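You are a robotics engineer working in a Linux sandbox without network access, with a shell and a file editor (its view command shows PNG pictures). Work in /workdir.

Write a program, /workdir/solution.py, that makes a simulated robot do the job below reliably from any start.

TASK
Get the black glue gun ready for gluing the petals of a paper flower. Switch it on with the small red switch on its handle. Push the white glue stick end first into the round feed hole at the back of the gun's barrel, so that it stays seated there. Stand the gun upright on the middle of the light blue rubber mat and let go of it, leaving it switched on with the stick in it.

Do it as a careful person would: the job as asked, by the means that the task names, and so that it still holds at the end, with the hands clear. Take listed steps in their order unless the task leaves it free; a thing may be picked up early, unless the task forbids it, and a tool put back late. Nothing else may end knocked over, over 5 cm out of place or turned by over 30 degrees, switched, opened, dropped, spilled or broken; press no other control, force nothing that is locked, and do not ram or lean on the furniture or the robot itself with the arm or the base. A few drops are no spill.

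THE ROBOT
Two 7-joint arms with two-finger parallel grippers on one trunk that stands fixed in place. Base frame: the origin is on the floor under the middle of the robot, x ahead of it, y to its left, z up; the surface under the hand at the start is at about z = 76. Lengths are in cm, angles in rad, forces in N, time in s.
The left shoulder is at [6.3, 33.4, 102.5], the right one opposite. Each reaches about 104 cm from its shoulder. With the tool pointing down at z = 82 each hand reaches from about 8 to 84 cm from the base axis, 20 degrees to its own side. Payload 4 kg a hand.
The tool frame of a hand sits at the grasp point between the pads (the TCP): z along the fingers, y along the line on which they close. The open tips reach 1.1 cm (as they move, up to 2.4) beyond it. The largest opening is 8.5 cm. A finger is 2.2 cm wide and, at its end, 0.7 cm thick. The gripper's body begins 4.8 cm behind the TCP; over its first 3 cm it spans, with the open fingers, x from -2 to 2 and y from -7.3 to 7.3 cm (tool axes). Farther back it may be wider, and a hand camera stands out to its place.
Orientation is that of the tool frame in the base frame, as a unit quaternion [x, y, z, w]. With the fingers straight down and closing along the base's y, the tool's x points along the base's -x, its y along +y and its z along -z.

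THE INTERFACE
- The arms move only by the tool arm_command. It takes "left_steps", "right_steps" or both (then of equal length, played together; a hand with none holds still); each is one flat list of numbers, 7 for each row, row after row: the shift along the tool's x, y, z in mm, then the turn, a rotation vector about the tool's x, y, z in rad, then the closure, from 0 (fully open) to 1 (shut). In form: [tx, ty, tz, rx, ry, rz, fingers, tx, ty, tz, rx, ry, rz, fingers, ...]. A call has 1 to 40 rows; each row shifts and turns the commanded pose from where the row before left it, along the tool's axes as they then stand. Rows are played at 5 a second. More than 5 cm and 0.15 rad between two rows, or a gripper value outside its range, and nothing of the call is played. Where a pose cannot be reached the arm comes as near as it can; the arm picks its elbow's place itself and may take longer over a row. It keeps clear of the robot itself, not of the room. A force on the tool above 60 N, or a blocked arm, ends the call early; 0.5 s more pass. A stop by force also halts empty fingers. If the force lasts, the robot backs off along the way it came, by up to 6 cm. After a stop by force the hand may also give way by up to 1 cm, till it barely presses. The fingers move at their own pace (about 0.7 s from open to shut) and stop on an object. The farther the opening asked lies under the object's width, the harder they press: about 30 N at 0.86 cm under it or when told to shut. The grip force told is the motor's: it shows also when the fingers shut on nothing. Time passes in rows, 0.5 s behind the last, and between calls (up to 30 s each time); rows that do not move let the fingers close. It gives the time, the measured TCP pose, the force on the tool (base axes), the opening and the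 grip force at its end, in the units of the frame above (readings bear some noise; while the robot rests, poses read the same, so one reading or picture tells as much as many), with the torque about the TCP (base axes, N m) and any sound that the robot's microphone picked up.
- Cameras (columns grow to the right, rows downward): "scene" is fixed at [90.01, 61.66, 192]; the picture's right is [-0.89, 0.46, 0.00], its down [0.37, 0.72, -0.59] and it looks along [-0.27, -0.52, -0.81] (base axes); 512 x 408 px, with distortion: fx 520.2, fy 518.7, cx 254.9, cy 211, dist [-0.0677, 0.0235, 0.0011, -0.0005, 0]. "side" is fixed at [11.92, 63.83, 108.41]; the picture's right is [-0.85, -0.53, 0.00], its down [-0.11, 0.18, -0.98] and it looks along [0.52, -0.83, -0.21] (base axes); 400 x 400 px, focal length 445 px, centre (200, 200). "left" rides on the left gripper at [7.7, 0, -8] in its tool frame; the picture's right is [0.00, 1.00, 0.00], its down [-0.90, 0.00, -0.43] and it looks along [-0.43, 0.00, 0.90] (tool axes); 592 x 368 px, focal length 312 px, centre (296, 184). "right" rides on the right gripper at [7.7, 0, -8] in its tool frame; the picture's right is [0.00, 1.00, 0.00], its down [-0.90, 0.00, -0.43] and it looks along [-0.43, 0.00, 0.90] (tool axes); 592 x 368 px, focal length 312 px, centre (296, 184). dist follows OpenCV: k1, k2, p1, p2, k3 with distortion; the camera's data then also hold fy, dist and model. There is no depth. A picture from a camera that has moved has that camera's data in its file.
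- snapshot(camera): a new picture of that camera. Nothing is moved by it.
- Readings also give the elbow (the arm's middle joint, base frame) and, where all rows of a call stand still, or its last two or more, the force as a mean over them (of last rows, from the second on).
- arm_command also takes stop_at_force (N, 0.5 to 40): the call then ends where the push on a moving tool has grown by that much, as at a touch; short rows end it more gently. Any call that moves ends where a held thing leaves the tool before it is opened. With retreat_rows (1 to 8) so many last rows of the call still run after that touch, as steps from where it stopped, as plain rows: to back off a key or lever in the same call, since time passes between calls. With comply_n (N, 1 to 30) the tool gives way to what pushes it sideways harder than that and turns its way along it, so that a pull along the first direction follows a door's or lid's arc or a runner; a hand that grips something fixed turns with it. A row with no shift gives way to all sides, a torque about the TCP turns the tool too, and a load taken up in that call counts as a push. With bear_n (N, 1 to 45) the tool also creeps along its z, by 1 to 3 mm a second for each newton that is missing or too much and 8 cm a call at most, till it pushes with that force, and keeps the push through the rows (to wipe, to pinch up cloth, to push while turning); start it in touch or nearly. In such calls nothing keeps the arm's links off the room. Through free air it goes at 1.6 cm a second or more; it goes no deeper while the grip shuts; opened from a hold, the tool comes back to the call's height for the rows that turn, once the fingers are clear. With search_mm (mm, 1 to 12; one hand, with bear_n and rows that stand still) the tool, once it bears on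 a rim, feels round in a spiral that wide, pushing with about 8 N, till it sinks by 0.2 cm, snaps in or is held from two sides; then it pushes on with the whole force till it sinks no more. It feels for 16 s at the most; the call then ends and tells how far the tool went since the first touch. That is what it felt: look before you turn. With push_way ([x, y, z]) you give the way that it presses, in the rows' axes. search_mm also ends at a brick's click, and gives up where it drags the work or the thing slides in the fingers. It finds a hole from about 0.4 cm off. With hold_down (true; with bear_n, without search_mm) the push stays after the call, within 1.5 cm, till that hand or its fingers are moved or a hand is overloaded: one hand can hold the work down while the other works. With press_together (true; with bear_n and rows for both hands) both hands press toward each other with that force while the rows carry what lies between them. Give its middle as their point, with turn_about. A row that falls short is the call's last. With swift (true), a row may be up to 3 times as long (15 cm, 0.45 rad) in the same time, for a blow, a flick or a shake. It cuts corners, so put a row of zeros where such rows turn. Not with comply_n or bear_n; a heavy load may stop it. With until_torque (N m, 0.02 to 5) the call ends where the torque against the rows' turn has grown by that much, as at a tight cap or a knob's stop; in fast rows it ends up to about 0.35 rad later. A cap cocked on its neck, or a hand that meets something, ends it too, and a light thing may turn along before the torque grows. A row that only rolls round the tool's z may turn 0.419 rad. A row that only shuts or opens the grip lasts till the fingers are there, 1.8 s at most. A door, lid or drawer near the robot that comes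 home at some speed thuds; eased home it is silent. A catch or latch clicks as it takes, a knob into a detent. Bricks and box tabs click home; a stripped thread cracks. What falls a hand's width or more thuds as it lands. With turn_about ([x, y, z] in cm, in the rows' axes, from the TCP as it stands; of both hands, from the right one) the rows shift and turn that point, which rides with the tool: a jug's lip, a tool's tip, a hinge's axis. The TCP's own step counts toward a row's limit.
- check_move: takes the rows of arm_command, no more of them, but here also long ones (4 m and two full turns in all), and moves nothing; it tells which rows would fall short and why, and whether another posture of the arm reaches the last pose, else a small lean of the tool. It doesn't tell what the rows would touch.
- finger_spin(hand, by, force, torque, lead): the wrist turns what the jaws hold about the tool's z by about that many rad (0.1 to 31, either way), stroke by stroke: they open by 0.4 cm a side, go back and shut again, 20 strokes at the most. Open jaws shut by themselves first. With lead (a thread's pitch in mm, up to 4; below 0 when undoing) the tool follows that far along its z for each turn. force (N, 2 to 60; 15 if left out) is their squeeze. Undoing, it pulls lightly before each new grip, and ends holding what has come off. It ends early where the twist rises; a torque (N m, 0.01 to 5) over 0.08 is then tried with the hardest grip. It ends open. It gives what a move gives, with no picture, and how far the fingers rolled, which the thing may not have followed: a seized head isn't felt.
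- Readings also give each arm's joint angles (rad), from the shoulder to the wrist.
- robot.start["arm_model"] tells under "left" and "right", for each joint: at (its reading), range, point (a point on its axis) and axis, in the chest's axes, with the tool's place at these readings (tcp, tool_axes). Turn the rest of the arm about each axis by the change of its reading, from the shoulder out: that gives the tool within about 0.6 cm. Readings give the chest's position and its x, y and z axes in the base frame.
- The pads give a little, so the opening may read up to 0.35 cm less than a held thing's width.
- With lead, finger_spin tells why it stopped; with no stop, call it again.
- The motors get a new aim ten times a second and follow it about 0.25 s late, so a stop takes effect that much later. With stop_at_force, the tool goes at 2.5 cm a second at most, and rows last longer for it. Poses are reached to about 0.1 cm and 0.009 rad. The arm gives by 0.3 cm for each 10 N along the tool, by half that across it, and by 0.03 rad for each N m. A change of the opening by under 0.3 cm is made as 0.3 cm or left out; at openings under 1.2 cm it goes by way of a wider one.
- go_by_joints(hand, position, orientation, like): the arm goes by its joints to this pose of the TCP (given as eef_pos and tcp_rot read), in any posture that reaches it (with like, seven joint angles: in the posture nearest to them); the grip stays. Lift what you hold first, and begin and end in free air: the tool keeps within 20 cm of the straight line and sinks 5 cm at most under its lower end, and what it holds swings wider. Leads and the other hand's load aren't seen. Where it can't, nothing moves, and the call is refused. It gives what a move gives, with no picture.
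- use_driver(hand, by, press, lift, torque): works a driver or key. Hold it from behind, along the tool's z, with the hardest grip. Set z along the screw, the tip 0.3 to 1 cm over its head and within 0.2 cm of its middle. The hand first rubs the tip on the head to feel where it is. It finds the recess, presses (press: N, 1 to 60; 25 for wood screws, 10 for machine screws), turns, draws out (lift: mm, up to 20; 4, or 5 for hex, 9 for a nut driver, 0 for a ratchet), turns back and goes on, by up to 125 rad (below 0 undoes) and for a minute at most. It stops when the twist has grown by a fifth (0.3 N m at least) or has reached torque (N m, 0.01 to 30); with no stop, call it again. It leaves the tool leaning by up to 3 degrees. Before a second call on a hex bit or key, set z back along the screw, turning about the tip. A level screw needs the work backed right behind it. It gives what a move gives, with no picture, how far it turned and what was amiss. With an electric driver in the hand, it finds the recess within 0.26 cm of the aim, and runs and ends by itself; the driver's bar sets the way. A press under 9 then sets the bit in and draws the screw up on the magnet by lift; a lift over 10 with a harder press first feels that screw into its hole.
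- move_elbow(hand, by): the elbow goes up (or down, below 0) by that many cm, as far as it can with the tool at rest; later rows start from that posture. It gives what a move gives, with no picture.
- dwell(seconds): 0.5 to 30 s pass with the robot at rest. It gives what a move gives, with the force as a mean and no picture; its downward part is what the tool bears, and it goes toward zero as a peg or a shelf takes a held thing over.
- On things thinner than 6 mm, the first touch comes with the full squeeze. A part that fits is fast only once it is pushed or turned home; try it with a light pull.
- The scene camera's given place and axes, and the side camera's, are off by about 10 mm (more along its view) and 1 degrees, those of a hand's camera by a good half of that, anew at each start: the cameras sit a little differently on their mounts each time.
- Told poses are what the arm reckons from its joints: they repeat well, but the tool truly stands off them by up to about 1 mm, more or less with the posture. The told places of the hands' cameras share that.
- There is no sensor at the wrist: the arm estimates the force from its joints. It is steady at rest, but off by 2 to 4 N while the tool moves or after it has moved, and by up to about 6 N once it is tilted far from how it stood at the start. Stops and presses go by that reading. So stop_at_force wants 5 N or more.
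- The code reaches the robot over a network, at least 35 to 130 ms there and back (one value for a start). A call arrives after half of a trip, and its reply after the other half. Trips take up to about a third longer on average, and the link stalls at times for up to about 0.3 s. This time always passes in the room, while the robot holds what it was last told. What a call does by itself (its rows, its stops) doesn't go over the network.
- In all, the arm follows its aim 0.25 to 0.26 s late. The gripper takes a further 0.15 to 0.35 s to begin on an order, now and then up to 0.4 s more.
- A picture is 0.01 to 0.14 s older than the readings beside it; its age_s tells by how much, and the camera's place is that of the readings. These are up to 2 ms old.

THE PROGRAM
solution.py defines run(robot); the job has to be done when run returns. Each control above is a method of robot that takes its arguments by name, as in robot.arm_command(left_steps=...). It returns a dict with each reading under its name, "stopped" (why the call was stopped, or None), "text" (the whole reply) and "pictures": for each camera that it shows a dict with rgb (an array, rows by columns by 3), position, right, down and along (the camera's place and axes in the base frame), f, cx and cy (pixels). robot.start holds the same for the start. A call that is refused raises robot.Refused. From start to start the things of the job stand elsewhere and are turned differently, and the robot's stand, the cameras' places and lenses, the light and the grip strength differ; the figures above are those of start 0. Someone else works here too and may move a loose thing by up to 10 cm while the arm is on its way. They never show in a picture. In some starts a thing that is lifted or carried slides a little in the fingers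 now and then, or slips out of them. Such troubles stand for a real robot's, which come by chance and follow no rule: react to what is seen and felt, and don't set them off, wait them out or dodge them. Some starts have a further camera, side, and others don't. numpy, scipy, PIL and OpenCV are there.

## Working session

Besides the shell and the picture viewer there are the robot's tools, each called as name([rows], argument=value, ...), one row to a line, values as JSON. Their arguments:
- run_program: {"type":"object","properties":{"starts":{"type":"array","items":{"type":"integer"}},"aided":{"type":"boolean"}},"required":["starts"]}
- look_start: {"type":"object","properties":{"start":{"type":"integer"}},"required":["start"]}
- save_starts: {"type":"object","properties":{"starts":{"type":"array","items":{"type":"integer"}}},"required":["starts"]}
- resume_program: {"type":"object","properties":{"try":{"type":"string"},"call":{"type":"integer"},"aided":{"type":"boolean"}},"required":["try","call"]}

Start 0 reads:
clock: 0.0
left_eef_pos: [36.41, 9.4, 116.95]
left_tcp_rot: [0.0, 1.0, 0.0, 0.0]
left_ft_force: [0.0, 0.0, 0.0]
left_ft_torque: [0.0, 0.0, 0.0]
left_finger_gap: 8.51
left_grip_force: 0.2
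left_joint angles: [0.621, 0.176, -0.045, 1.269, 0.007, 1.696, 2.478]
left_elbow: [12.31, 29.18, 143.9]
right_eef_pos: [46.95, -27.41, 106.41]
right_tcp_rot: [0.001, 1.0, 0.0, 0.001]
right_ft_force: [0.0, 0.0, 0.0]
right_ft_torque: [0.0, 0.0, 0.0]
right_finger_gap: 8.51
right_grip_force: 0.1
right_joint angles: [-0.67, 0.585, -1.381, 1.482, 0.574, 1.541, 2.447]
right_elbow: [23.11, -47.89, 137.9]
chest position: [0.0, -0.0, 102.49]
chest axes: [[1.0, -0.0002, 0.0], [0.0002, 1.0, 0.0], [0.0, 0.0, 1.0]]
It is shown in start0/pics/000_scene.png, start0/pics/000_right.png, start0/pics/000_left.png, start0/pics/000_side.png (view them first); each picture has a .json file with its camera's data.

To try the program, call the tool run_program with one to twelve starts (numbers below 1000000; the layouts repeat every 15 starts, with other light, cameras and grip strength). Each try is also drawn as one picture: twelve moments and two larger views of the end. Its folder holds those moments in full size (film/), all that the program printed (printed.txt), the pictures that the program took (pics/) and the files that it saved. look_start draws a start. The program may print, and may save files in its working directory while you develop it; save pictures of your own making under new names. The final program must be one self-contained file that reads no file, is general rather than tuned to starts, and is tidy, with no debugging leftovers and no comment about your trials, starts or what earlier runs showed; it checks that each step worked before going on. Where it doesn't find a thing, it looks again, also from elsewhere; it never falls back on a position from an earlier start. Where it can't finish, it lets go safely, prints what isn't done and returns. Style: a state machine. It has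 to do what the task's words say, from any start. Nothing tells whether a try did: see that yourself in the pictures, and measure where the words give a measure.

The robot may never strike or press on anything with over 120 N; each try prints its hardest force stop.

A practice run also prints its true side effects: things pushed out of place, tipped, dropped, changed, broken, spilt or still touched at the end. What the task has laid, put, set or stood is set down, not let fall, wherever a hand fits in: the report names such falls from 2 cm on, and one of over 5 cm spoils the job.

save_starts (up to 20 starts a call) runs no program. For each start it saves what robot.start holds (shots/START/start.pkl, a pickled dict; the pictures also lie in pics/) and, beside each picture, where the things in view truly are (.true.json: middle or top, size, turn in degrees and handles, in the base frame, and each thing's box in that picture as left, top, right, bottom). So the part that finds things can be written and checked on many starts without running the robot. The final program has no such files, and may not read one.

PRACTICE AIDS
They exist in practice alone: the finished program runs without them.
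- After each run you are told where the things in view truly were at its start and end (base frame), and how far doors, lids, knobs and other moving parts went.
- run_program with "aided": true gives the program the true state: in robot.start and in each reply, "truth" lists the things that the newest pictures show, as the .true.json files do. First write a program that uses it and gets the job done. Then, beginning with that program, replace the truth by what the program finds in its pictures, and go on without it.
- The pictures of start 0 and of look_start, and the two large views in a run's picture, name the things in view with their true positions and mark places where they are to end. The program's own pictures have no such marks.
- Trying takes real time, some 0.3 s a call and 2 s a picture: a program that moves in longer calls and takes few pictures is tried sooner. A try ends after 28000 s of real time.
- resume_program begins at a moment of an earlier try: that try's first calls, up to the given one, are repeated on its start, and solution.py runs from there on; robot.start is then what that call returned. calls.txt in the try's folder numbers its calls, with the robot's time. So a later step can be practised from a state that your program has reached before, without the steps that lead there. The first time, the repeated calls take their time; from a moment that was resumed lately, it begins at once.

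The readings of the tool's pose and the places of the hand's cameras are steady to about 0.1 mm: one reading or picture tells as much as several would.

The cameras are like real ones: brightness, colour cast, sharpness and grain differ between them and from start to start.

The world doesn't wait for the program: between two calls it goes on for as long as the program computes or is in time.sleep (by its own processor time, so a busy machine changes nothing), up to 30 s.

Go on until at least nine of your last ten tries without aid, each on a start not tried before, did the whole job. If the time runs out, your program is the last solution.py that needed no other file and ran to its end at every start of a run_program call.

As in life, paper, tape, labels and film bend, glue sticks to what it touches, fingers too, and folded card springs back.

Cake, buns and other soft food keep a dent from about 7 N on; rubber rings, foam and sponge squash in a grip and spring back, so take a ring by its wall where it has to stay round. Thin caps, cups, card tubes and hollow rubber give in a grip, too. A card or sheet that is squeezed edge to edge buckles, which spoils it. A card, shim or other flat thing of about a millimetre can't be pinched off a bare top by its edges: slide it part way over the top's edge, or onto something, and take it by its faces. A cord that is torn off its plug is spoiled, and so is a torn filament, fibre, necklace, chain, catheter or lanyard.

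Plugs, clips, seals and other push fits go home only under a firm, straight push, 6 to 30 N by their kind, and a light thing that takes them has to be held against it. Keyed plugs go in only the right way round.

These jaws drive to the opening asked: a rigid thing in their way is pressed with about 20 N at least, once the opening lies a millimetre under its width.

```bash
cd /workdir; ls -laR . | head -50; for f in start0/pics/*.json; do echo $f; cat $f; echo; done; nproc; python3 -V
```

```text
.:
total 16
drwxr-xr-x  4 agent agent 4096 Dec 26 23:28 .
drwxr-xr-x 22 root  root  4096 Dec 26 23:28 ..
drwxr-xr-x  2 agent agent 4096 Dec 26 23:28 pics
drwxr-xr-x  3 agent agent 4096 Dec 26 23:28 start0

./pics:
total 8
drwxr-xr-x 2 agent agent 4096 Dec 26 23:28 .
drwxr-xr-x 4 agent agent 4096 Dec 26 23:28 ..

./start0:
total 12
drwxr-xr-x 3 agent agent 4096 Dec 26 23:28 .
drwxr-xr-x 4 agent agent 4096 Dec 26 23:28 ..
drwxr-xr-x 2 agent agent 4096 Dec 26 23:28 pics

./start0/pics:
total 1116
drwxr-xr-x 2 agent agent   4096 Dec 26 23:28 .
drwxr-xr-x 3 agent agent   4096 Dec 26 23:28 ..
-rw-r--r-- 1 agent agent    194 Jan  1  1970 000_left.json
-rw-r--r-- 1 agent agent 276723 Jan  1  1970 000_left.png
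-rw-r--r-- 1 agent agent    193 Jan  1  1970 000_right.json
-rw-r--r-- 1 agent agent 314634 Jan  1  1970 000_right.png
-rw-r--r-- 1 agent agent    273 Jan  1  1970 000_scene.json
-rw-r--r-- 1 agent agent 301894 Jan  1  1970 000_scene.png
-rw-r--r-- 1 agent agent    197 Jan  1  1970 000_side.json
-rw-r--r-- 1 agent agent 219982 Jan  1  1970 000_side.png
start0/pics/000_left.json
{"position": [28.78, 9.43, 124.91], "right": [0.0022, 1.0, -0.0022], "down": [0.9028, -0.0011, 0.4299], "along": [0.4299, -0.0029, -0.9028], "f": 311.8, "cx": 296.0, "cy": 184.0, "age_s": 0.093}
start0/pics/000_right.json
{"position": [39.29, -27.31, 114.39], "right": [0.0041, 1.0, -0.002], "down": [0.9026, -0.0028, 0.4305], "along": [0.4305, -0.0035, -0.9026], "f": 311.8, "cx": 296.0, "cy": 184.0, "age_s": 0.1}
start0/pics/000_scene.json
{"position": [90.01, 61.66, 192.0], "right": [-0.8877, 0.4604, 0.0], "down": [0.3715, 0.7163, -0.5906], "along": [-0.2719, -0.5243, -0.8069], "f": 520.2, "cx": 254.9, "cy": 211.0, "fy": 518.7, "dist": [-0.0677, 0.0235, 0.0011, -0.0005, 0], "model": "radial", "age_s": 0.09}
start0/pics/000_side.json
{"position": [11.92, 63.83, 108.41], "right": [-0.8485, -0.5292, 0.0], "down": [-0.1108, 0.1776, -0.9779], "along": [0.5175, -0.8297, -0.2093], "f": 444.7, "cx": 200.0, "cy": 200.0, "age_s": 0.079}
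2
Python 3.13.15
```

View /workdir/start0/pics/000_scene.png

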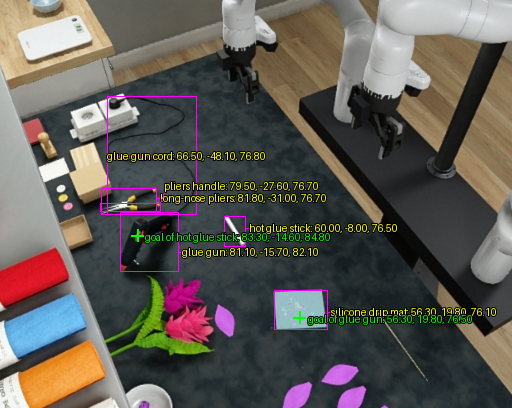

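View /workdir/start0/pics/000_right.png

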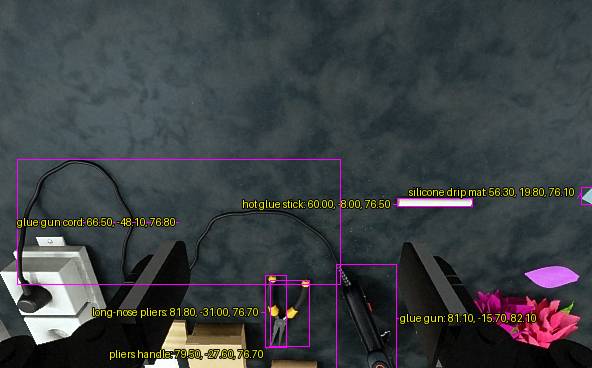

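View /workdir/start0/pics/000_left.png

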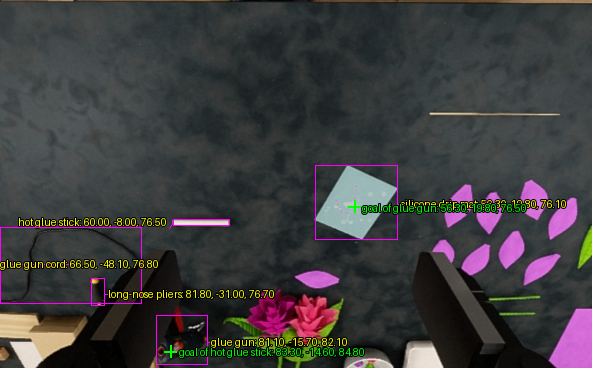

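View /workdir/start0/pics/000_side.png

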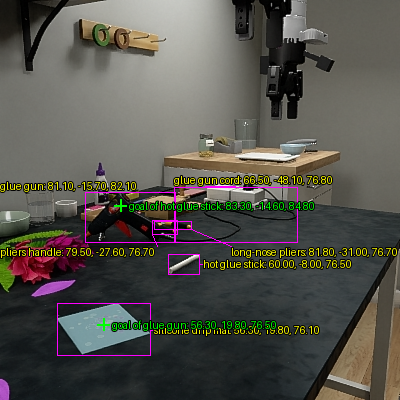

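save_starts(starts=[0,1,2,3,4,5,6,7,8,9,10,11,12,13,14])

```text
shots/0: start.pkl, pics/000_scene.true.json, pics/000_right.true.json, pics/000_left.true.json, pics/000_side.true.json
shots/1: start.pkl, pics/000_scene.true.json, pics/000_right.true.json, pics/000_left.true.json, pics/000_side.true.json
shots/2: start.pkl, pics/000_scene.true.json, pics/000_right.true.json, pics/000_left.true.json, pics/000_side.true.json
shots/3: start.pkl, pics/000_scene.true.json, pics/000_right.true.json, pics/000_left.true.json, pics/000_side.true.json
shots/4: start.pkl, pics/000_scene.true.json, pics/000_right.true.json, pics/000_left.true.json, pics/000_side.true.json
shots/5: start.pkl, pics/000_scene.true.json, pics/000_right.true.json, pics/000_left.true.json, pics/000_side.true.json
shots/6: start.pkl, pics/000_scene.true.json, pics/000_right.true.json, pics/000_left.true.json, pics/000_side.true.json
shots/7: start.pkl, pics/000_scene.true.json, pics/000_right.true.json, pics/000_left.true.json, pics/000_side.true.json
shots/8: start.pkl, pics/000_scene.true.json, pics/000_right.true.json, pics/000_left.true.json, pics/000_side.true.json
shots/9: start.pkl, pics/000_scene.true.json, pics/000_right.true.json, pics/000_left.true.json, pics/000_side.true.json
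shots/10: start.pkl, pics/000_scene.true.json, pics/000_right.true.json, pics/000_left.true.json, pics/000_side.true.json
shots/11: start.pkl, pics/000_scene.true.json, pics/000_right.true.json, pics/000_left.true.json, pics/000_side.true.json
shots/12: start.pkl, pics/000_scene.true.json, pics/000_right.true.json, pics/000_left.true.json, pics/000_side.true.json
shots/13: start.pkl, pics/000_scene.true.json, pics/000_right.true.json, pics/000_left.true.json, pics/000_side.true.json
shots/14: start.pkl, pics/000_scene.true.json, pics/000_right.true.json, pics/000_left.true.json, pics/000_side.true.json
```

```bash
cd /workdir; ls -R shots | head -40; cat shots/0/pics/*scene*.true.json
```

```text
shots:
0
1
10
11
12
13
14
2
3
4
5
6
7
8
9

shots/0:
pics
start.pkl

shots/0/pics:
000_left.json
000_left.png
000_left.true.json
000_right.json
000_right.png
000_right.true.json
000_scene.json
000_scene.png
000_scene.true.json
000_side.json
000_side.png
000_side.true.json

shots/1:
pics
start.pkl

shots/1/pics:
{"time_s": 0.0, "things": [{"name": "hot glue stick", "centre": [60.0, -8.0, 76.5], "size": [1.1, 1.0, 10.0], "yaw": 0.0, "tilt": 90, "foot_top_z": [76.0, 77.0], "box": [224, 216, 245, 246]}, {"name": "glue gun's feed hole", "top": [83.3, -14.6, 84.8], "size": [1.3, 1.3], "yaw": -64.0}, {"name": "glue gun", "centre": [81.1, -15.7, 82.1], "size": [3.1, 22.3, 12.0], "yaw": -64.0, "tilt": 1, "foot_top_z": [76.0, 88.2], "box": [120, 212, 178, 271]}, {"name": "silicone drip mat", "centre": [56.3, 19.8, 76.1], "size": [10.0, 12.0, 0.2], "yaw": 65.0, "tilt": 0, "foot_top_z": [76.0, 76.2], "box": [274, 290, 327, 329]}, {"name": "glue gun cord", "centre": [66.5, -48.1, 76.8], "corners": [[71.5, -20.9, 76.5], [67.2, -22.8, 76.3], [56.1, -61.7, 76.3], [69.8, -65.0, 82.4]], "top_z":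 82.6, "box": [107, 96, 196, 214]}, {"name": "long-nose pliers", "centre": [81.8, -31.0, 76.7], "size": [16.5, 3.5, 1.4], "yaw": -4.0, "tilt": 0, "foot_top_z": [76.0, 77.4], "box": [101, 188, 156, 214]}, {"name": "pliers handle", "centre": [79.5, -27.6, 76.7], "handles": [[77.8, -26.5, 76.7]], "moves": "turns", "axis": [0.0, 0.0, -1.0], "pivot": [83.5, -30.2, 76.7], "now": 12.0, "shut_open": [0.0, 24.0], "box": [100, 203, 160, 211]}]}
```

```bash
cd /workdir; cat > tools_show.py <<'E'
import json,glob,pickle
for s in range(15):
    d=pickle.load(open(f'shots/{s}/start.pkl','rb'))
    T={}
    for f in glob.glob(f'shots/{s}/pics/*.true.json'):
        for t in json.load(open(f))['things']: T[t['name']]=t
    print('---',s, d['left_eef_pos'],d['right_eef_pos'], list(d['pictures']), d.get('chest position'))
    for n,t in T.items():
        print('   ',n,{k:v for k,v in t.items() if k not in('name','box')})
d=pickle.load(open('shots/0/start.pkl','rb'))
for k,v in d.items():
    if k!='pictures': print(k,v)
print({k:v for k,v in d['pictures']['scene'].items() if k!='rgb'})
E
python3 tools_show.py
```

```text
--- 0 [36.41, 9.4, 116.95] [46.95, -27.41, 106.41] ['scene', 'right', 'left', 'side'] [0.0, -0.0, 102.49]
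    hot glue stick {'centre': [60.0, -8.0, 76.5], 'size': [1.1, 1.0, 10.0], 'yaw': 0.0, 'tilt': 90, 'foot_top_z': [76.0, 77.0]}
    glue gun's feed hole {'top': [83.3, -14.6, 84.8], 'size': [1.3, 1.3], 'yaw': -64.0}
    glue gun {'centre': [81.1, -15.7, 82.1], 'size': [3.1, 22.3, 12.0], 'yaw': -64.0, 'tilt': 1, 'foot_top_z': [76.0, 88.2]}
    silicone drip mat {'centre': [56.3, 19.8, 76.1], 'size': [10.0, 12.0, 0.2], 'yaw': 65.0, 'tilt': 0, 'foot_top_z': [76.0, 76.2]}
    glue gun cord {'centre': [66.5, -48.1, 76.8], 'corners': [[71.5, -20.9, 76.5], [67.2, -22.8, 76.3], [56.1, -61.7, 76.3], [69.8, -65.0, 82.4]], 'top_z': 82.6}
    long-nose pliers {'centre': [81.8, -31.0, 76.7], 'size': [16.5, 3.5, 1.4], 'yaw': -4.0, 'tilt': 0, 'foot_top_z': [76.0, 77.4]}
    pliers handle {'centre': [79.5, -27.6, 76.7], 'handles': [[77.8, -26.5, 76.7]], 'moves': 'turns', 'axis': [0.0, 0.0, -1.0], 'pivot': [83.5, -30.2, 76.7], 'now': 12.0, 'shut_open': [0.0, 24.0]}
--- 1 [41.94, 18.99, 115.18] [41.57, -19.66, 112.92] ['scene', 'right', 'left', 'side'] [-0.02, 0.01, 102.49]
    hot glue stick {'centre': [75.0, -3.0, 76.5], 'size': [1.1, 1.0, 10.0], 'yaw': 0.0, 'tilt': 90, 'foot_top_z': [76.0, 77.0]}
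    glue gun's feed hole {'top': [92.1, -16.6, 84.8], 'size': [1.3, 1.3], 'yaw': -103.0}
    glue gun {'centre': [89.6, -16.0, 82.1], 'size': [3.1, 22.3, 12.0], 'yaw': -103.0, 'tilt': 1, 'foot_top_z': [76.0, 88.2]}
    silicone drip mat {'centre': [66.7, 18.9, 76.1], 'size': [10.0, 12.0, 0.2], 'yaw': 154.0, 'tilt': 0, 'foot_top_z': [76.0, 76.2]}
--- 2 [43.05, 16.09, 107.19] [41.52, -19.65, 112.17] ['scene', 'right', 'left', 'side'] [0.0, -0.01, 102.47]
    glue gun switch {'centre': [73.3, -9.3, 79.7], 'handles': [[73.3, -9.2, 79.7]], 'moves': 'turns', 'axis': [-0.5, -0.08, 0.86], 'pivot': [73.3, -9.4, 79.7], 'now': -12.0, 'shut_open': [-12.0, 12.0]}
    hot glue stick {'centre': [75.0, 2.0, 76.5], 'size': [1.1, 1.0, 10.0], 'yaw': 0.0, 'tilt': 90, 'foot_top_z': [76.0, 77.0]}
    glue gun's feed hole {'top': [80.1, -9.8, 84.8], 'size': [1.3, 1.3], 'yaw': -80.0}
    glue gun {'centre': [77.5, -10.2, 82.1], 'size': [3.1, 22.3, 12.0], 'yaw': -80.0, 'tilt': 1, 'foot_top_z': [76.0, 88.2]}
    silicone drip mat {'centre': [71.5, 15.1, 76.1], 'size': [10.0, 12.0, 0.2], 'yaw': 100.0, 'tilt': 0, 'foot_top_z': [76.0, 76.2]}
--- 3 [41.32, 20.29, 116.6] [43.51, -14.8, 110.99] ['scene', 'right', 'left', 'side'] [-0.01, 0.0, 102.5]
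    glue gun switch {'centre': [82.7, -5.3, 79.7], 'handles': [[82.8, -5.2, 79.7]], 'moves': 'turns', 'axis': [-0.5, 0.07, 0.86], 'pivot': [82.7, -5.5, 79.7], 'now': -12.0, 'shut_open': [-12.0, 12.0]}
    hot glue stick {'centre': [70.0, 2.0, 76.5], 'size': [1.1, 1.0, 10.0], 'yaw': 0.0, 'tilt': 90, 'foot_top_z': [76.0, 77.0]}
    glue gun's feed hole {'top': [89.0, -7.9, 84.8], 'size': [1.3, 1.3], 'yaw': -98.0}
    glue gun {'centre': [86.4, -7.5, 82.1], 'size': [3.1, 22.3, 12.0], 'yaw': -98.0, 'tilt': 1, 'foot_top_z': [76.0, 88.2]}
    silicone drip mat {'centre': [71.7, 17.6, 76.1], 'size': [10.0, 12.0, 0.2], 'yaw': 107.0, 'tilt': 0, 'foot_top_z': [76.0, 76.2]}
--- 4 [42.77, 16.85, 109.36] [41.09, -20.63, 113.38] ['scene', 'right', 'left', 'side'] [-0.0, -0.0, 102.47]
    glue gun switch {'centre': [60.0, -11.9, 79.7], 'handles': [[60.0, -11.8, 79.7]], 'moves': 'turns', 'axis': [-0.5, -0.07, 0.86], 'pivot': [60.0, -12.1, 79.7], 'now': -12.0, 'shut_open': [-12.0, 12.0]}
    hot glue stick {'centre': [60.0, 2.0, 76.5], 'size': [1.1, 1.0, 10.0], 'yaw': 0.0, 'tilt': 90, 'foot_top_z': [76.0, 77.0]}
    glue gun's feed hole {'top': [66.8, -12.5, 84.8], 'size': [1.3, 1.3], 'yaw': -82.0}
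    glue gun {'centre': [64.2, -12.9, 82.1], 'size': [3.1, 22.3, 12.0], 'yaw': -82.0, 'tilt': 1, 'foot_top_z': [76.0, 88.2]}
    silicone drip mat {'centre': [61.2, 17.2, 76.1], 'size': [10.0, 12.0, 0.2], 'yaw': -30.0, 'tilt': 0, 'foot_top_z': [76.0, 76.2]}
    glue gun trigger {'centre': [66.0, -12.7, 79.5], 'handles': [[65.5, -12.7, 78.0]], 'moves': 'turns', 'axis': [-0.15, 0.99, 0.0], 'pivot': [68.1, -12.3, 81.2], 'now': -0.0, 'shut_open': [0.0, 18.0]}
    glue gun cord {'centre': [60.1, -36.0, 76.8], 'corners': [[69.8, -55.0, 82.4], [53.6, -14.9, 76.5], [47.8, -17.6, 76.3], [57.4, -53.1, 76.3]], 'top_z': 82.6}
--- 5 [45.58, 6.02, 111.98] [45.33, -30.04, 107.41] ['scene', 'right', 'left', 'side'] [-0.0, -0.01, 102.48]
    hot glue stick {'centre': [55.0, -13.0, 76.5], 'size': [1.1, 1.0, 10.0], 'yaw': 0.0, 'tilt': 90, 'foot_top_z': [76.0, 77.0]}
    glue gun's feed hole {'top': [77.3, -24.4, 84.8], 'size': [1.3, 1.3], 'yaw': -131.0}
    glue gun {'centre': [75.4, -22.7, 82.1], 'size': [3.1, 22.3, 12.0], 'yaw': -131.0, 'tilt': 1, 'foot_top_z': [75.9, 88.2]}
    silicone drip mat {'centre': [49.6, 14.9, 76.1], 'size': [10.0, 12.0, 0.2], 'yaw': 35.0, 'tilt': 0, 'foot_top_z': [76.0, 76.2]}
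    glue gun cord {'centre': [59.7, -44.9, 76.8], 'corners': [[66.9, -15.9, 76.5], [60.4, -14.4, 76.3], [48.7, -63.5, 76.4], [64.8, -70.0, 82.4]], 'top_z': 82.6}
    long-nose pliers {'centre': [76.8, -36.0, 76.7], 'size': [16.5, 3.5, 1.4], 'yaw': -4.0, 'tilt': 0, 'foot_top_z': [76.0, 77.4]}
    pliers handle {'centre': [74.5, -32.6, 76.7], 'handles': [[72.8, -31.5, 76.7]], 'moves': 'turns', 'axis': [0.0, 0.0, -1.0], 'pivot': [78.5, -35.2, 76.7], 'now': 12.0, 'shut_open': [0.0, 24.0]}
    glue gun trigger {'centre': [76.7, -23.8, 79.5], 'handles': [[76.3, -23.5, 78.0]], 'moves': 'turns', 'axis': [0.66, 0.75, 0.0], 'pivot': [78.3, -25.2, 81.2], 'now': -0.0, 'shut_open': [0.0, 18.0]}
    crepe petal {'centre': [68.7, 8.6, 76.1], 'corners': [[69.7, 12.9, 76.0], [68.7, 13.0, 76.0], [68.2, 4.2, 76.0], [68.4, 4.2, 76.0]], 'top_z': 76.3, 'own_corners': [[67.4, 11.1, 76.2], [66.8, 7.1, 76.2], [70.3, 6.7, 76.2], [70.5, 10.8, 76.2]], 'lies_open': 1.0}
--- 6 [44.89, 10.01, 109.96] [40.66, -21.5, 116.92] ['scene', 'right', 'left', 'side'] [-0.0, -0.0, 102.48]
    glue gun switch {'centre': [96.0, -16.4, 79.7], 'handles': [[96.0, -16.5, 79.7]], 'moves': 'turns', 'axis': [0.49, -0.12, 0.86], 'pivot': [96.1, -16.3, 79.7], 'now': -12.0, 'shut_open': [-12.0, 12.0]}
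    hot glue stick {'centre': [75.0, -8.0, 76.5], 'size': [1.1, 1.0, 10.0], 'yaw': 0.0, 'tilt': 90, 'foot_top_z': [76.0, 77.0]}
    glue gun's feed hole {'top': [90.0, -13.2, 84.8], 'size': [1.3, 1.3], 'yaw': 76.0}
    glue gun {'centre': [92.5, -13.9, 82.1], 'size': [3.1, 22.3, 12.0], 'yaw': 76.0, 'tilt': 0, 'foot_top_z': [76.0, 88.2]}
    silicone drip mat {'centre': [70.7, 8.8, 76.1], 'size': [10.0, 12.0, 0.2], 'yaw': -91.0, 'tilt': 0, 'foot_top_z': [76.0, 76.2]}
--- 7 [41.62, 19.55, 111.09] [42.02, -18.66, 106.71] ['scene', 'right', 'left', 'side'] [-0.0, 0.02, 102.48]
    glue gun switch {'centre': [80.8, -10.1, 79.7], 'handles': [[80.6, -10.1, 79.7]], 'moves': 'turns', 'axis': [-0.15, -0.48, 0.86], 'pivot': [80.9, -10.2, 79.7], 'now': -12.0, 'shut_open': [-12.0, 12.0]}
    hot glue stick {'centre': [75.0, -3.0, 76.5], 'size': [1.1, 1.0, 10.0], 'yaw': 0.0, 'tilt': 90, 'foot_top_z': [76.0, 77.0]}
    glue gun's feed hole {'top': [84.2, -4.3, 84.8], 'size': [1.3, 1.3], 'yaw': -17.0}
    glue gun {'centre': [83.5, -6.8, 82.1], 'size': [3.1, 22.3, 12.0], 'yaw': -17.0, 'tilt': 1, 'foot_top_z': [76.0, 88.2]}
    silicone drip mat {'centre': [71.0, 21.2, 76.1], 'size': [10.0, 12.0, 0.2], 'yaw': -111.0, 'tilt': 0, 'foot_top_z': [76.0, 76.2]}
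    bamboo skewer {'centre': [55.0, 45.0, 76.1], 'size': [20.0, 0.3, 0.3], 'yaw': -90.0, 'tilt': 0, 'foot_top_z': [76.0, 76.3]}
--- 8 [43.84, 13.83, 108.88] [46.52, -28.09, 109.13] ['scene', 'right', 'left', 'side'] [0.0, 0.02, 102.49]
    hot glue stick {'centre': [55.0, -3.0, 76.5], 'size': [1.1, 1.0, 10.0], 'yaw': 0.0, 'tilt': 90, 'foot_top_z': [76.0, 77.0]}
    glue gun's feed hole {'top': [71.0, -12.3, 84.8], 'size': [1.3, 1.3], 'yaw': 91.0}
    glue gun {'centre': [73.6, -12.2, 82.1], 'size': [3.1, 22.3, 12.0], 'yaw': 91.0, 'tilt': 1, 'foot_top_z': [75.9, 88.2]}
    silicone drip mat {'centre': [55.8, 18.4, 76.1], 'size': [10.0, 12.0, 0.2], 'yaw': -57.0, 'tilt': 0, 'foot_top_z': [76.0, 76.2]}
    glue gun cord {'centre': [65.7, -35.5, 76.8], 'corners': [[87.3, -9.2, 76.5], [81.1, -8.5, 76.5], [47.7, -52.6, 76.4], [64.8, -60.0, 82.4]], 'top_z': 82.6}
    wire stand {'centre': [66.6, -12.4, 76.6], 'handles': [[66.5, -12.4, 76.5]], 'moves': 'turns', 'axis': [0.02, -1.0, 0.0], 'pivot': [66.8, -12.4, 78.2], 'now': 0.9, 'shut_open': [0.0, 95.0]}
    crepe petal {'centre': [51.7, 43.2, 76.1], 'corners': [[56.1, 42.5, 76.0], [47.4, 44.4, 76.0], [47.3, 43.5, 76.0], [56.0, 42.3, 76.0]], 'top_z': 76.3, 'own_corners': [[49.1, 42.0, 76.2], [53.1, 41.1, 76.2], [53.7, 44.7, 76.2], [49.6, 45.2, 76.1]], 'lies_open': 1.0}
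    glue gun trigger {'centre': [71.8, -12.3, 79.5], 'handles': [[72.2, -12.3, 78.0]], 'moves': 'turns', 'axis': [0.02, -1.0, 0.0], 'pivot': [69.7, -12.3, 81.2], 'now': -0.0, 'shut_open': [0.0, 18.0]}
    long-nose pliers {'centre': [76.8, -26.0, 76.7], 'size': [16.5, 3.5, 1.4], 'yaw': -4.0, 'tilt': 0, 'foot_top_z': [76.0, 77.4]}
    pliers handle {'centre': [74.5, -22.6, 76.7], 'handles': [[72.8, -21.5, 76.7]], 'moves': 'turns', 'axis': [0.0, 0.0, -1.0], 'pivot': [78.5, -25.2, 76.7], 'now': 12.0, 'shut_open': [0.0, 24.0]}
--- 9 [41.38, 20.12, 116.76] [43.85, -13.8, 107.37] ['scene', 'right', 'left', 'side'] [-0.0, 0.01, 102.47]
    hot glue stick {'centre': [70.0, 2.0, 76.5], 'size': [1.1, 1.0, 10.0], 'yaw': 0.0, 'tilt': 90, 'foot_top_z': [76.0, 77.0]}
    glue gun's feed hole {'top': [76.7, -2.9, 84.8], 'size': [1.3, 1.3], 'yaw': -170.0}
    glue gun {'centre': [76.2, -0.4, 82.1], 'size': [3.1, 22.3, 12.0], 'yaw': -170.0, 'tilt': 0, 'foot_top_z': [76.1, 88.1]}
    silicone drip mat {'centre': [73.3, 18.3, 76.1], 'size': [10.0, 12.0, 0.2], 'yaw': 156.0, 'tilt': 0, 'foot_top_z': [76.0, 76.2]}
    glue gun cord {'centre': [70.4, -22.0, 76.8], 'corners': [[79.8, -55.0, 82.4], [72.5, 13.2, 76.5], [66.1, 11.2, 76.5], [67.4, -50.9, 76.3]], 'top_z': 82.6}
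    glue gun trigger {'centre': [76.5, -2.1, 79.5], 'handles': [[76.4, -1.7, 78.0]], 'moves': 'turns', 'axis': [0.98, 0.18, 0.0], 'pivot': [76.9, -4.2, 81.2], 'now': -0.0, 'shut_open': [0.0, 18.0]}
--- 10 [43.71, 14.08, 113.9] [47.51, -26.47, 108.0] ['scene', 'right', 'left', 'side'] [-0.01, 0.0, 102.49]
    glue gun switch {'centre': [78.0, -22.6, 79.7], 'handles': [[78.0, -22.4, 79.7]], 'moves': 'turns', 'axis': [-0.49, -0.12, 0.86], 'pivot': [78.0, -22.7, 79.7], 'now': -12.0, 'shut_open': [-12.0, 12.0]}
    hot glue stick {'centre': [70.0, -8.0, 76.5], 'size': [1.1, 1.0, 10.0], 'yaw': 0.0, 'tilt': 90, 'foot_top_z': [76.0, 77.0]}
    glue gun's feed hole {'top': [84.7, -22.6, 84.8], 'size': [1.3, 1.3], 'yaw': -77.0}
    glue gun {'centre': [82.2, -23.2, 82.1], 'size': [3.1, 22.3, 12.0], 'yaw': -77.0, 'tilt': 1, 'foot_top_z': [76.0, 88.2]}
    silicone drip mat {'centre': [71.9, 12.0, 76.1], 'size': [10.0, 12.0, 0.2], 'yaw': -146.0, 'tilt': 0, 'foot_top_z': [76.0, 76.2]}
--- 11 [42.69, 16.88, 113.57] [43.14, -15.86, 113.75] ['scene', 'right', 'left', 'side'] [0.03, -0.01, 102.47]
    hot glue stick {'centre': [70.0, 2.0, 76.5], 'size': [1.1, 1.0, 10.0], 'yaw': 0.0, 'tilt': 90, 'foot_top_z': [76.0, 77.0]}
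    glue gun's feed hole {'top': [93.1, -1.9, 84.8], 'size': [1.3, 1.3], 'yaw': -88.0}
    glue gun {'centre': [90.5, -2.0, 82.1], 'size': [3.1, 22.3, 12.0], 'yaw': -88.0, 'tilt': 1, 'foot_top_z': [76.0, 88.2]}
    silicone drip mat {'centre': [73.0, 23.1, 76.1], 'size': [10.0, 12.0, 0.2], 'yaw': -114.0, 'tilt': 0, 'foot_top_z': [76.0, 76.2]}
--- 12 [35.78, 11.54, 116.77] [45.98, -28.97, 109.36] ['scene', 'right', 'left', 'side'] [-0.0, 0.0, 102.48]
    hot glue stick {'centre': [70.0, -8.0, 76.5], 'size': [1.1, 1.0, 10.0], 'yaw': 0.0, 'tilt': 90, 'foot_top_z': [76.0, 77.0]}
    glue gun's feed hole {'top': [82.3, -18.8, 84.8], 'size': [1.3, 1.3], 'yaw': -77.0}
    glue gun {'centre': [79.8, -19.3, 82.1], 'size': [3.1, 22.3, 12.0], 'yaw': -77.0, 'tilt': 1, 'foot_top_z': [76.0, 88.2]}
    silicone drip mat {'centre': [67.6, 20.7, 76.1], 'size': [10.0, 12.0, 0.2], 'yaw': 157.0, 'tilt': 0, 'foot_top_z': [76.0, 76.2]}
    glue gun cord {'centre': [71.7, -45.8, 76.8], 'corners': [[79.8, -65.0, 82.4], [69.4, -22.1, 76.5], [63.4, -24.6, 76.3], [66.9, -62.7, 76.3]], 'top_z': 82.6}
--- 13 [44.62, 11.14, 110.62] [49.07, -23.23, 106.68] ['scene', 'right', 'left', 'side'] [0.01, 0.01, 102.46]
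    glue gun switch {'centre': [79.2, -10.8, 79.7], 'handles': [[79.2, -10.9, 79.7]], 'moves': 'turns', 'axis': [0.47, 0.18, 0.86], 'pivot': [79.1, -10.6, 79.7], 'now': -12.0, 'shut_open': [-12.0, 12.0]}
    hot glue stick {'centre': [70.0, 2.0, 76.5], 'size': [1.1, 1.0, 10.0], 'yaw': 0.0, 'tilt': 90, 'foot_top_z': [76.0, 77.0]}
    glue gun's feed hole {'top': [72.5, -11.6, 84.8], 'size': [1.3, 1.3], 'yaw': 111.0}
    glue gun {'centre': [74.8, -10.7, 82.1], 'size': [3.1, 22.3, 12.0], 'yaw': 111.0, 'tilt': 1, 'foot_top_z': [76.0, 88.2]}
    silicone drip mat {'centre': [72.3, 23.3, 76.1], 'size': [10.0, 12.0, 0.2], 'yaw': 112.0, 'tilt': 0, 'foot_top_z': [76.0, 76.2]}
    wire stand {'centre': [68.3, -13.2, 76.6], 'handles': [[68.3, -13.2, 76.5]], 'moves': 'turns', 'axis': [0.36, -0.93, 0.0], 'pivot': [68.5, -13.1, 78.2], 'now': 0.7, 'shut_open': [0.0, 95.0]}
    glue gun trigger {'centre': [73.2, -11.3, 79.5], 'handles': [[73.6, -11.2, 78.0]], 'moves': 'turns', 'axis': [0.36, -0.93, 0.0], 'pivot': [71.2, -12.1, 81.2], 'now': -0.0, 'shut_open': [0.0, 18.0]}
    glue gun cord {'centre': [76.8, -28.2, 76.8], 'corners': [[87.6, -1.6, 76.4], [81.1, 0.0, 76.3], [63.7, -48.1, 76.4], [79.8, -55.0, 82.4]], 'top_z': 82.6}
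--- 14 [43.4, 15.14, 114.62] [38.09, -25.83, 116.93] ['scene', 'right', 'left', 'side'] [-0.0, 0.0, 102.47]
    glue gun switch {'centre': [83.5, -19.8, 79.7], 'handles': [[83.5, -19.9, 79.7]], 'moves': 'turns', 'axis': [0.5, 0.04, 0.86], 'pivot': [83.5, -19.6, 79.7], 'now': -12.0, 'shut_open': [-12.0, 12.0]}
    hot glue stick {'centre': [75.0, -3.0, 76.5], 'size': [1.1, 1.0, 10.0], 'yaw': 0.0, 'tilt': 90, 'foot_top_z': [76.0, 77.0]}
    glue gun's feed hole {'top': [76.8, -18.7, 84.8], 'size': [1.3, 1.3], 'yaw': 95.0}
    glue gun {'centre': [79.3, -18.5, 82.1], 'size': [3.1, 22.3, 12.0], 'yaw': 95.0, 'tilt': 1, 'foot_top_z': [76.0, 88.2]}
    silicone drip mat {'centre': [68.2, 23.3, 76.1], 'size': [10.0, 12.0, 0.2], 'yaw': -1.0, 'tilt': 0, 'foot_top_z': [76.0, 76.2]}
stopped None
text clock: 0.0
left_eef_pos: [36.41, 9.4, 116.95]
left_tcp_rot: [0.0, 1.0, 0.0, 0.0]
left_ft_force: [0.0, 0.0, 0.0]
left_ft_torque: [0.0, 0.0, 0.0]
left_finger_gap: 8.51
left_grip_force: 0.2
left_joint angles: [0.621, 0.176, -0.045, 1.269, 0.007, 1.696, 2.478]
left_elbow: [12.31, 29.18, 143.9]
right_eef_pos: [46.95, -27.41, 106.41]
right_tcp_rot: [0.001, 1.0, 0.0, 0.001]
right_ft_force: [0.0, 0.0, 0.0]
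right_ft_torque: [0.0, 0.0, 0.0]
right_finger_gap: 8.51
right_grip_force: 0.1
right_joint angles: [-0.67, 0.585, -1.381, 1.482, 0.574, 1.541, 2.447]
right_elbow: [23.11, -47.89, 137.9]
chest position: [0.0, -0.0, 102.49]
chest axes: [[1.0, -0.0002, 0.0], [0.0002, 1.0, 0.0], [0.0, 0.0, 1.0]]
clock 0.0
left_eef_pos [36.41, 9.4, 116.95]
left_tcp_rot [0.0, 1.0, 0.0, 0.0]
left_ft_force [0.0, 0.0, 0.0]
left_ft_torque [0.0, 0.0, 0.0]
left_finger_gap 8.51
left_grip_force 0.2
left_joint angles [0.621, 0.176, -0.045, 1.269, 0.007, 1.696, 2.478]
left_elbow [12.31, 29.18, 143.9]
right_eef_pos [46.95, -27.41, 106.41]
right_tcp_rot [0.001, 1.0, 0.0, 0.001]
right_ft_force [0.0, 0.0, 0.0]
right_ft_torque [0.0, 0.0, 0.0]
right_finger_gap 8.51
right_grip_force 0.1
right_joint angles [-0.67, 0.585, -1.381, 1.482, 0.574, 1.541, 2.447]
right_elbow [23.11, -47.89, 137.9]
chest position [0.0, -0.0, 102.49]
chest axes [[1.0, -0.0002, 0.0], [0.0002, 1.0, 0.0], [0.0, 0.0, 1.0]]
arm_model {'left': {'at': [0.62099, 0.17558, -0.04451, 1.26903, 0.0075, 1.69681, 2.47767], 'range': [[-3.05433, 3.05433], [-2.19911, 2.19911], [-3.05433, 3.05433], [0.03491, 2.53073], [-3.05433, 3.05433], [-2.04204, 2.04204], [-3.05433, 3.05433]], 'point': [[6.0, 33.0, -12.84], [6.31, 33.44, 0.0], [9.67, 31.82, 20.71], [12.27, 29.18, 41.43], [28.16, 15.94, 44.07], [36.43, 9.45, 45.4], [36.42, 9.43, 28.66]], 'axis': [[0.0, 0.0, -1.0], [0.5818, 0.8133, 0.0], [0.142, -0.1016, 0.9846], [0.6169, 0.787, -0.0078], [0.7813, -0.6113, 0.126], [0.6162, 0.7876, -0.0003], [0.0001, -0.0005, -1.0]], 'slides': [False, False, False, False, False, False, False], 'tcp': [36.42, 9.42, 14.45], 'tool_axes': [[-1.0, 0.0, -0.0001], [0.0, 1.0, -0.0005], [0.0001, -0.0005, -1.0]]}, 'right': {'at': [-0.66968, 0.58434, -1.38056, 1.48126, 0.57369, 1.54095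, 2.4466], 'range': [[-3.05433, 3.05433], [-2.19911, 2.19911], [-3.05433, 3.05433], [0.03491, 2.53073], [-3.05433, 3.05433], [-2.04204, 2.04204], [-3.05433, 3.05433]], 'point': [[6.0, -33.0, -12.84], [5.67, -33.42, 0.0], [14.37, -41.13, 17.55], [23.13, -47.91, 35.44], [38.83, -34.18, 35.17], [46.96, -27.41, 34.86], [46.97, -27.4, 18.11]], 'axis': [[0.0, 0.0, 1.0], [0.6208, 0.784, 0.0], [-0.4325, 0.3425, -0.8341], [-0.5247, 0.6567, 0.5417], [-0.769, -0.6386, 0.0294], [-0.6389, 0.7693, -0.001], [-0.0009, 0.0005, 1.0]], 'slides': [False, False, False, False, False, False, False], 'tcp': [46.98, -27.41, 3.91], 'tool_axes': [[-1.0, 0.0019, -0.0009], [0.0019, 1.0, -0.0005], [0.0009, -0.0005, -1.0]]}}
{'position': array([ 90.01,  61.66, 192.  ]), 'right': array([-0.8877,  0.4604,  0.    ]), 'down': array([ 0.3715,  0.7163, -0.5906]), 'along': array([-0.2719, -0.5243, -0.8069]), 'f': 520.2, 'cx': 254.9, 'cy': 211.0, 'fy': 518.7, 'dist': array([-0.0677,  0.0235,  0.0011, -0.0005,  0.    ]), 'model': 'radial', 'age_s': 0.09}
```

```bash
cd /workdir; mkdir -p v; cat > m.py <<'E'
import pickle,numpy as np
from PIL import Image
for nm,rg in (('a',range(0,6)),('b',range(6,12)),('c',range(12,15))):
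    W=Image.new('RGB',(512*3,408*2))
    for i,s in enumerate(rg):
        d=pickle.load(open(f'shots/{s}/start.pkl','rb'))
        W.paste(Image.fromarray(d['pictures']['scene']['rgb']),((i%3)*512,(i//3)*408))
    W.save(f'v/scene_{nm}.png')
E
python3 m.py
```

```text
(no output)
```

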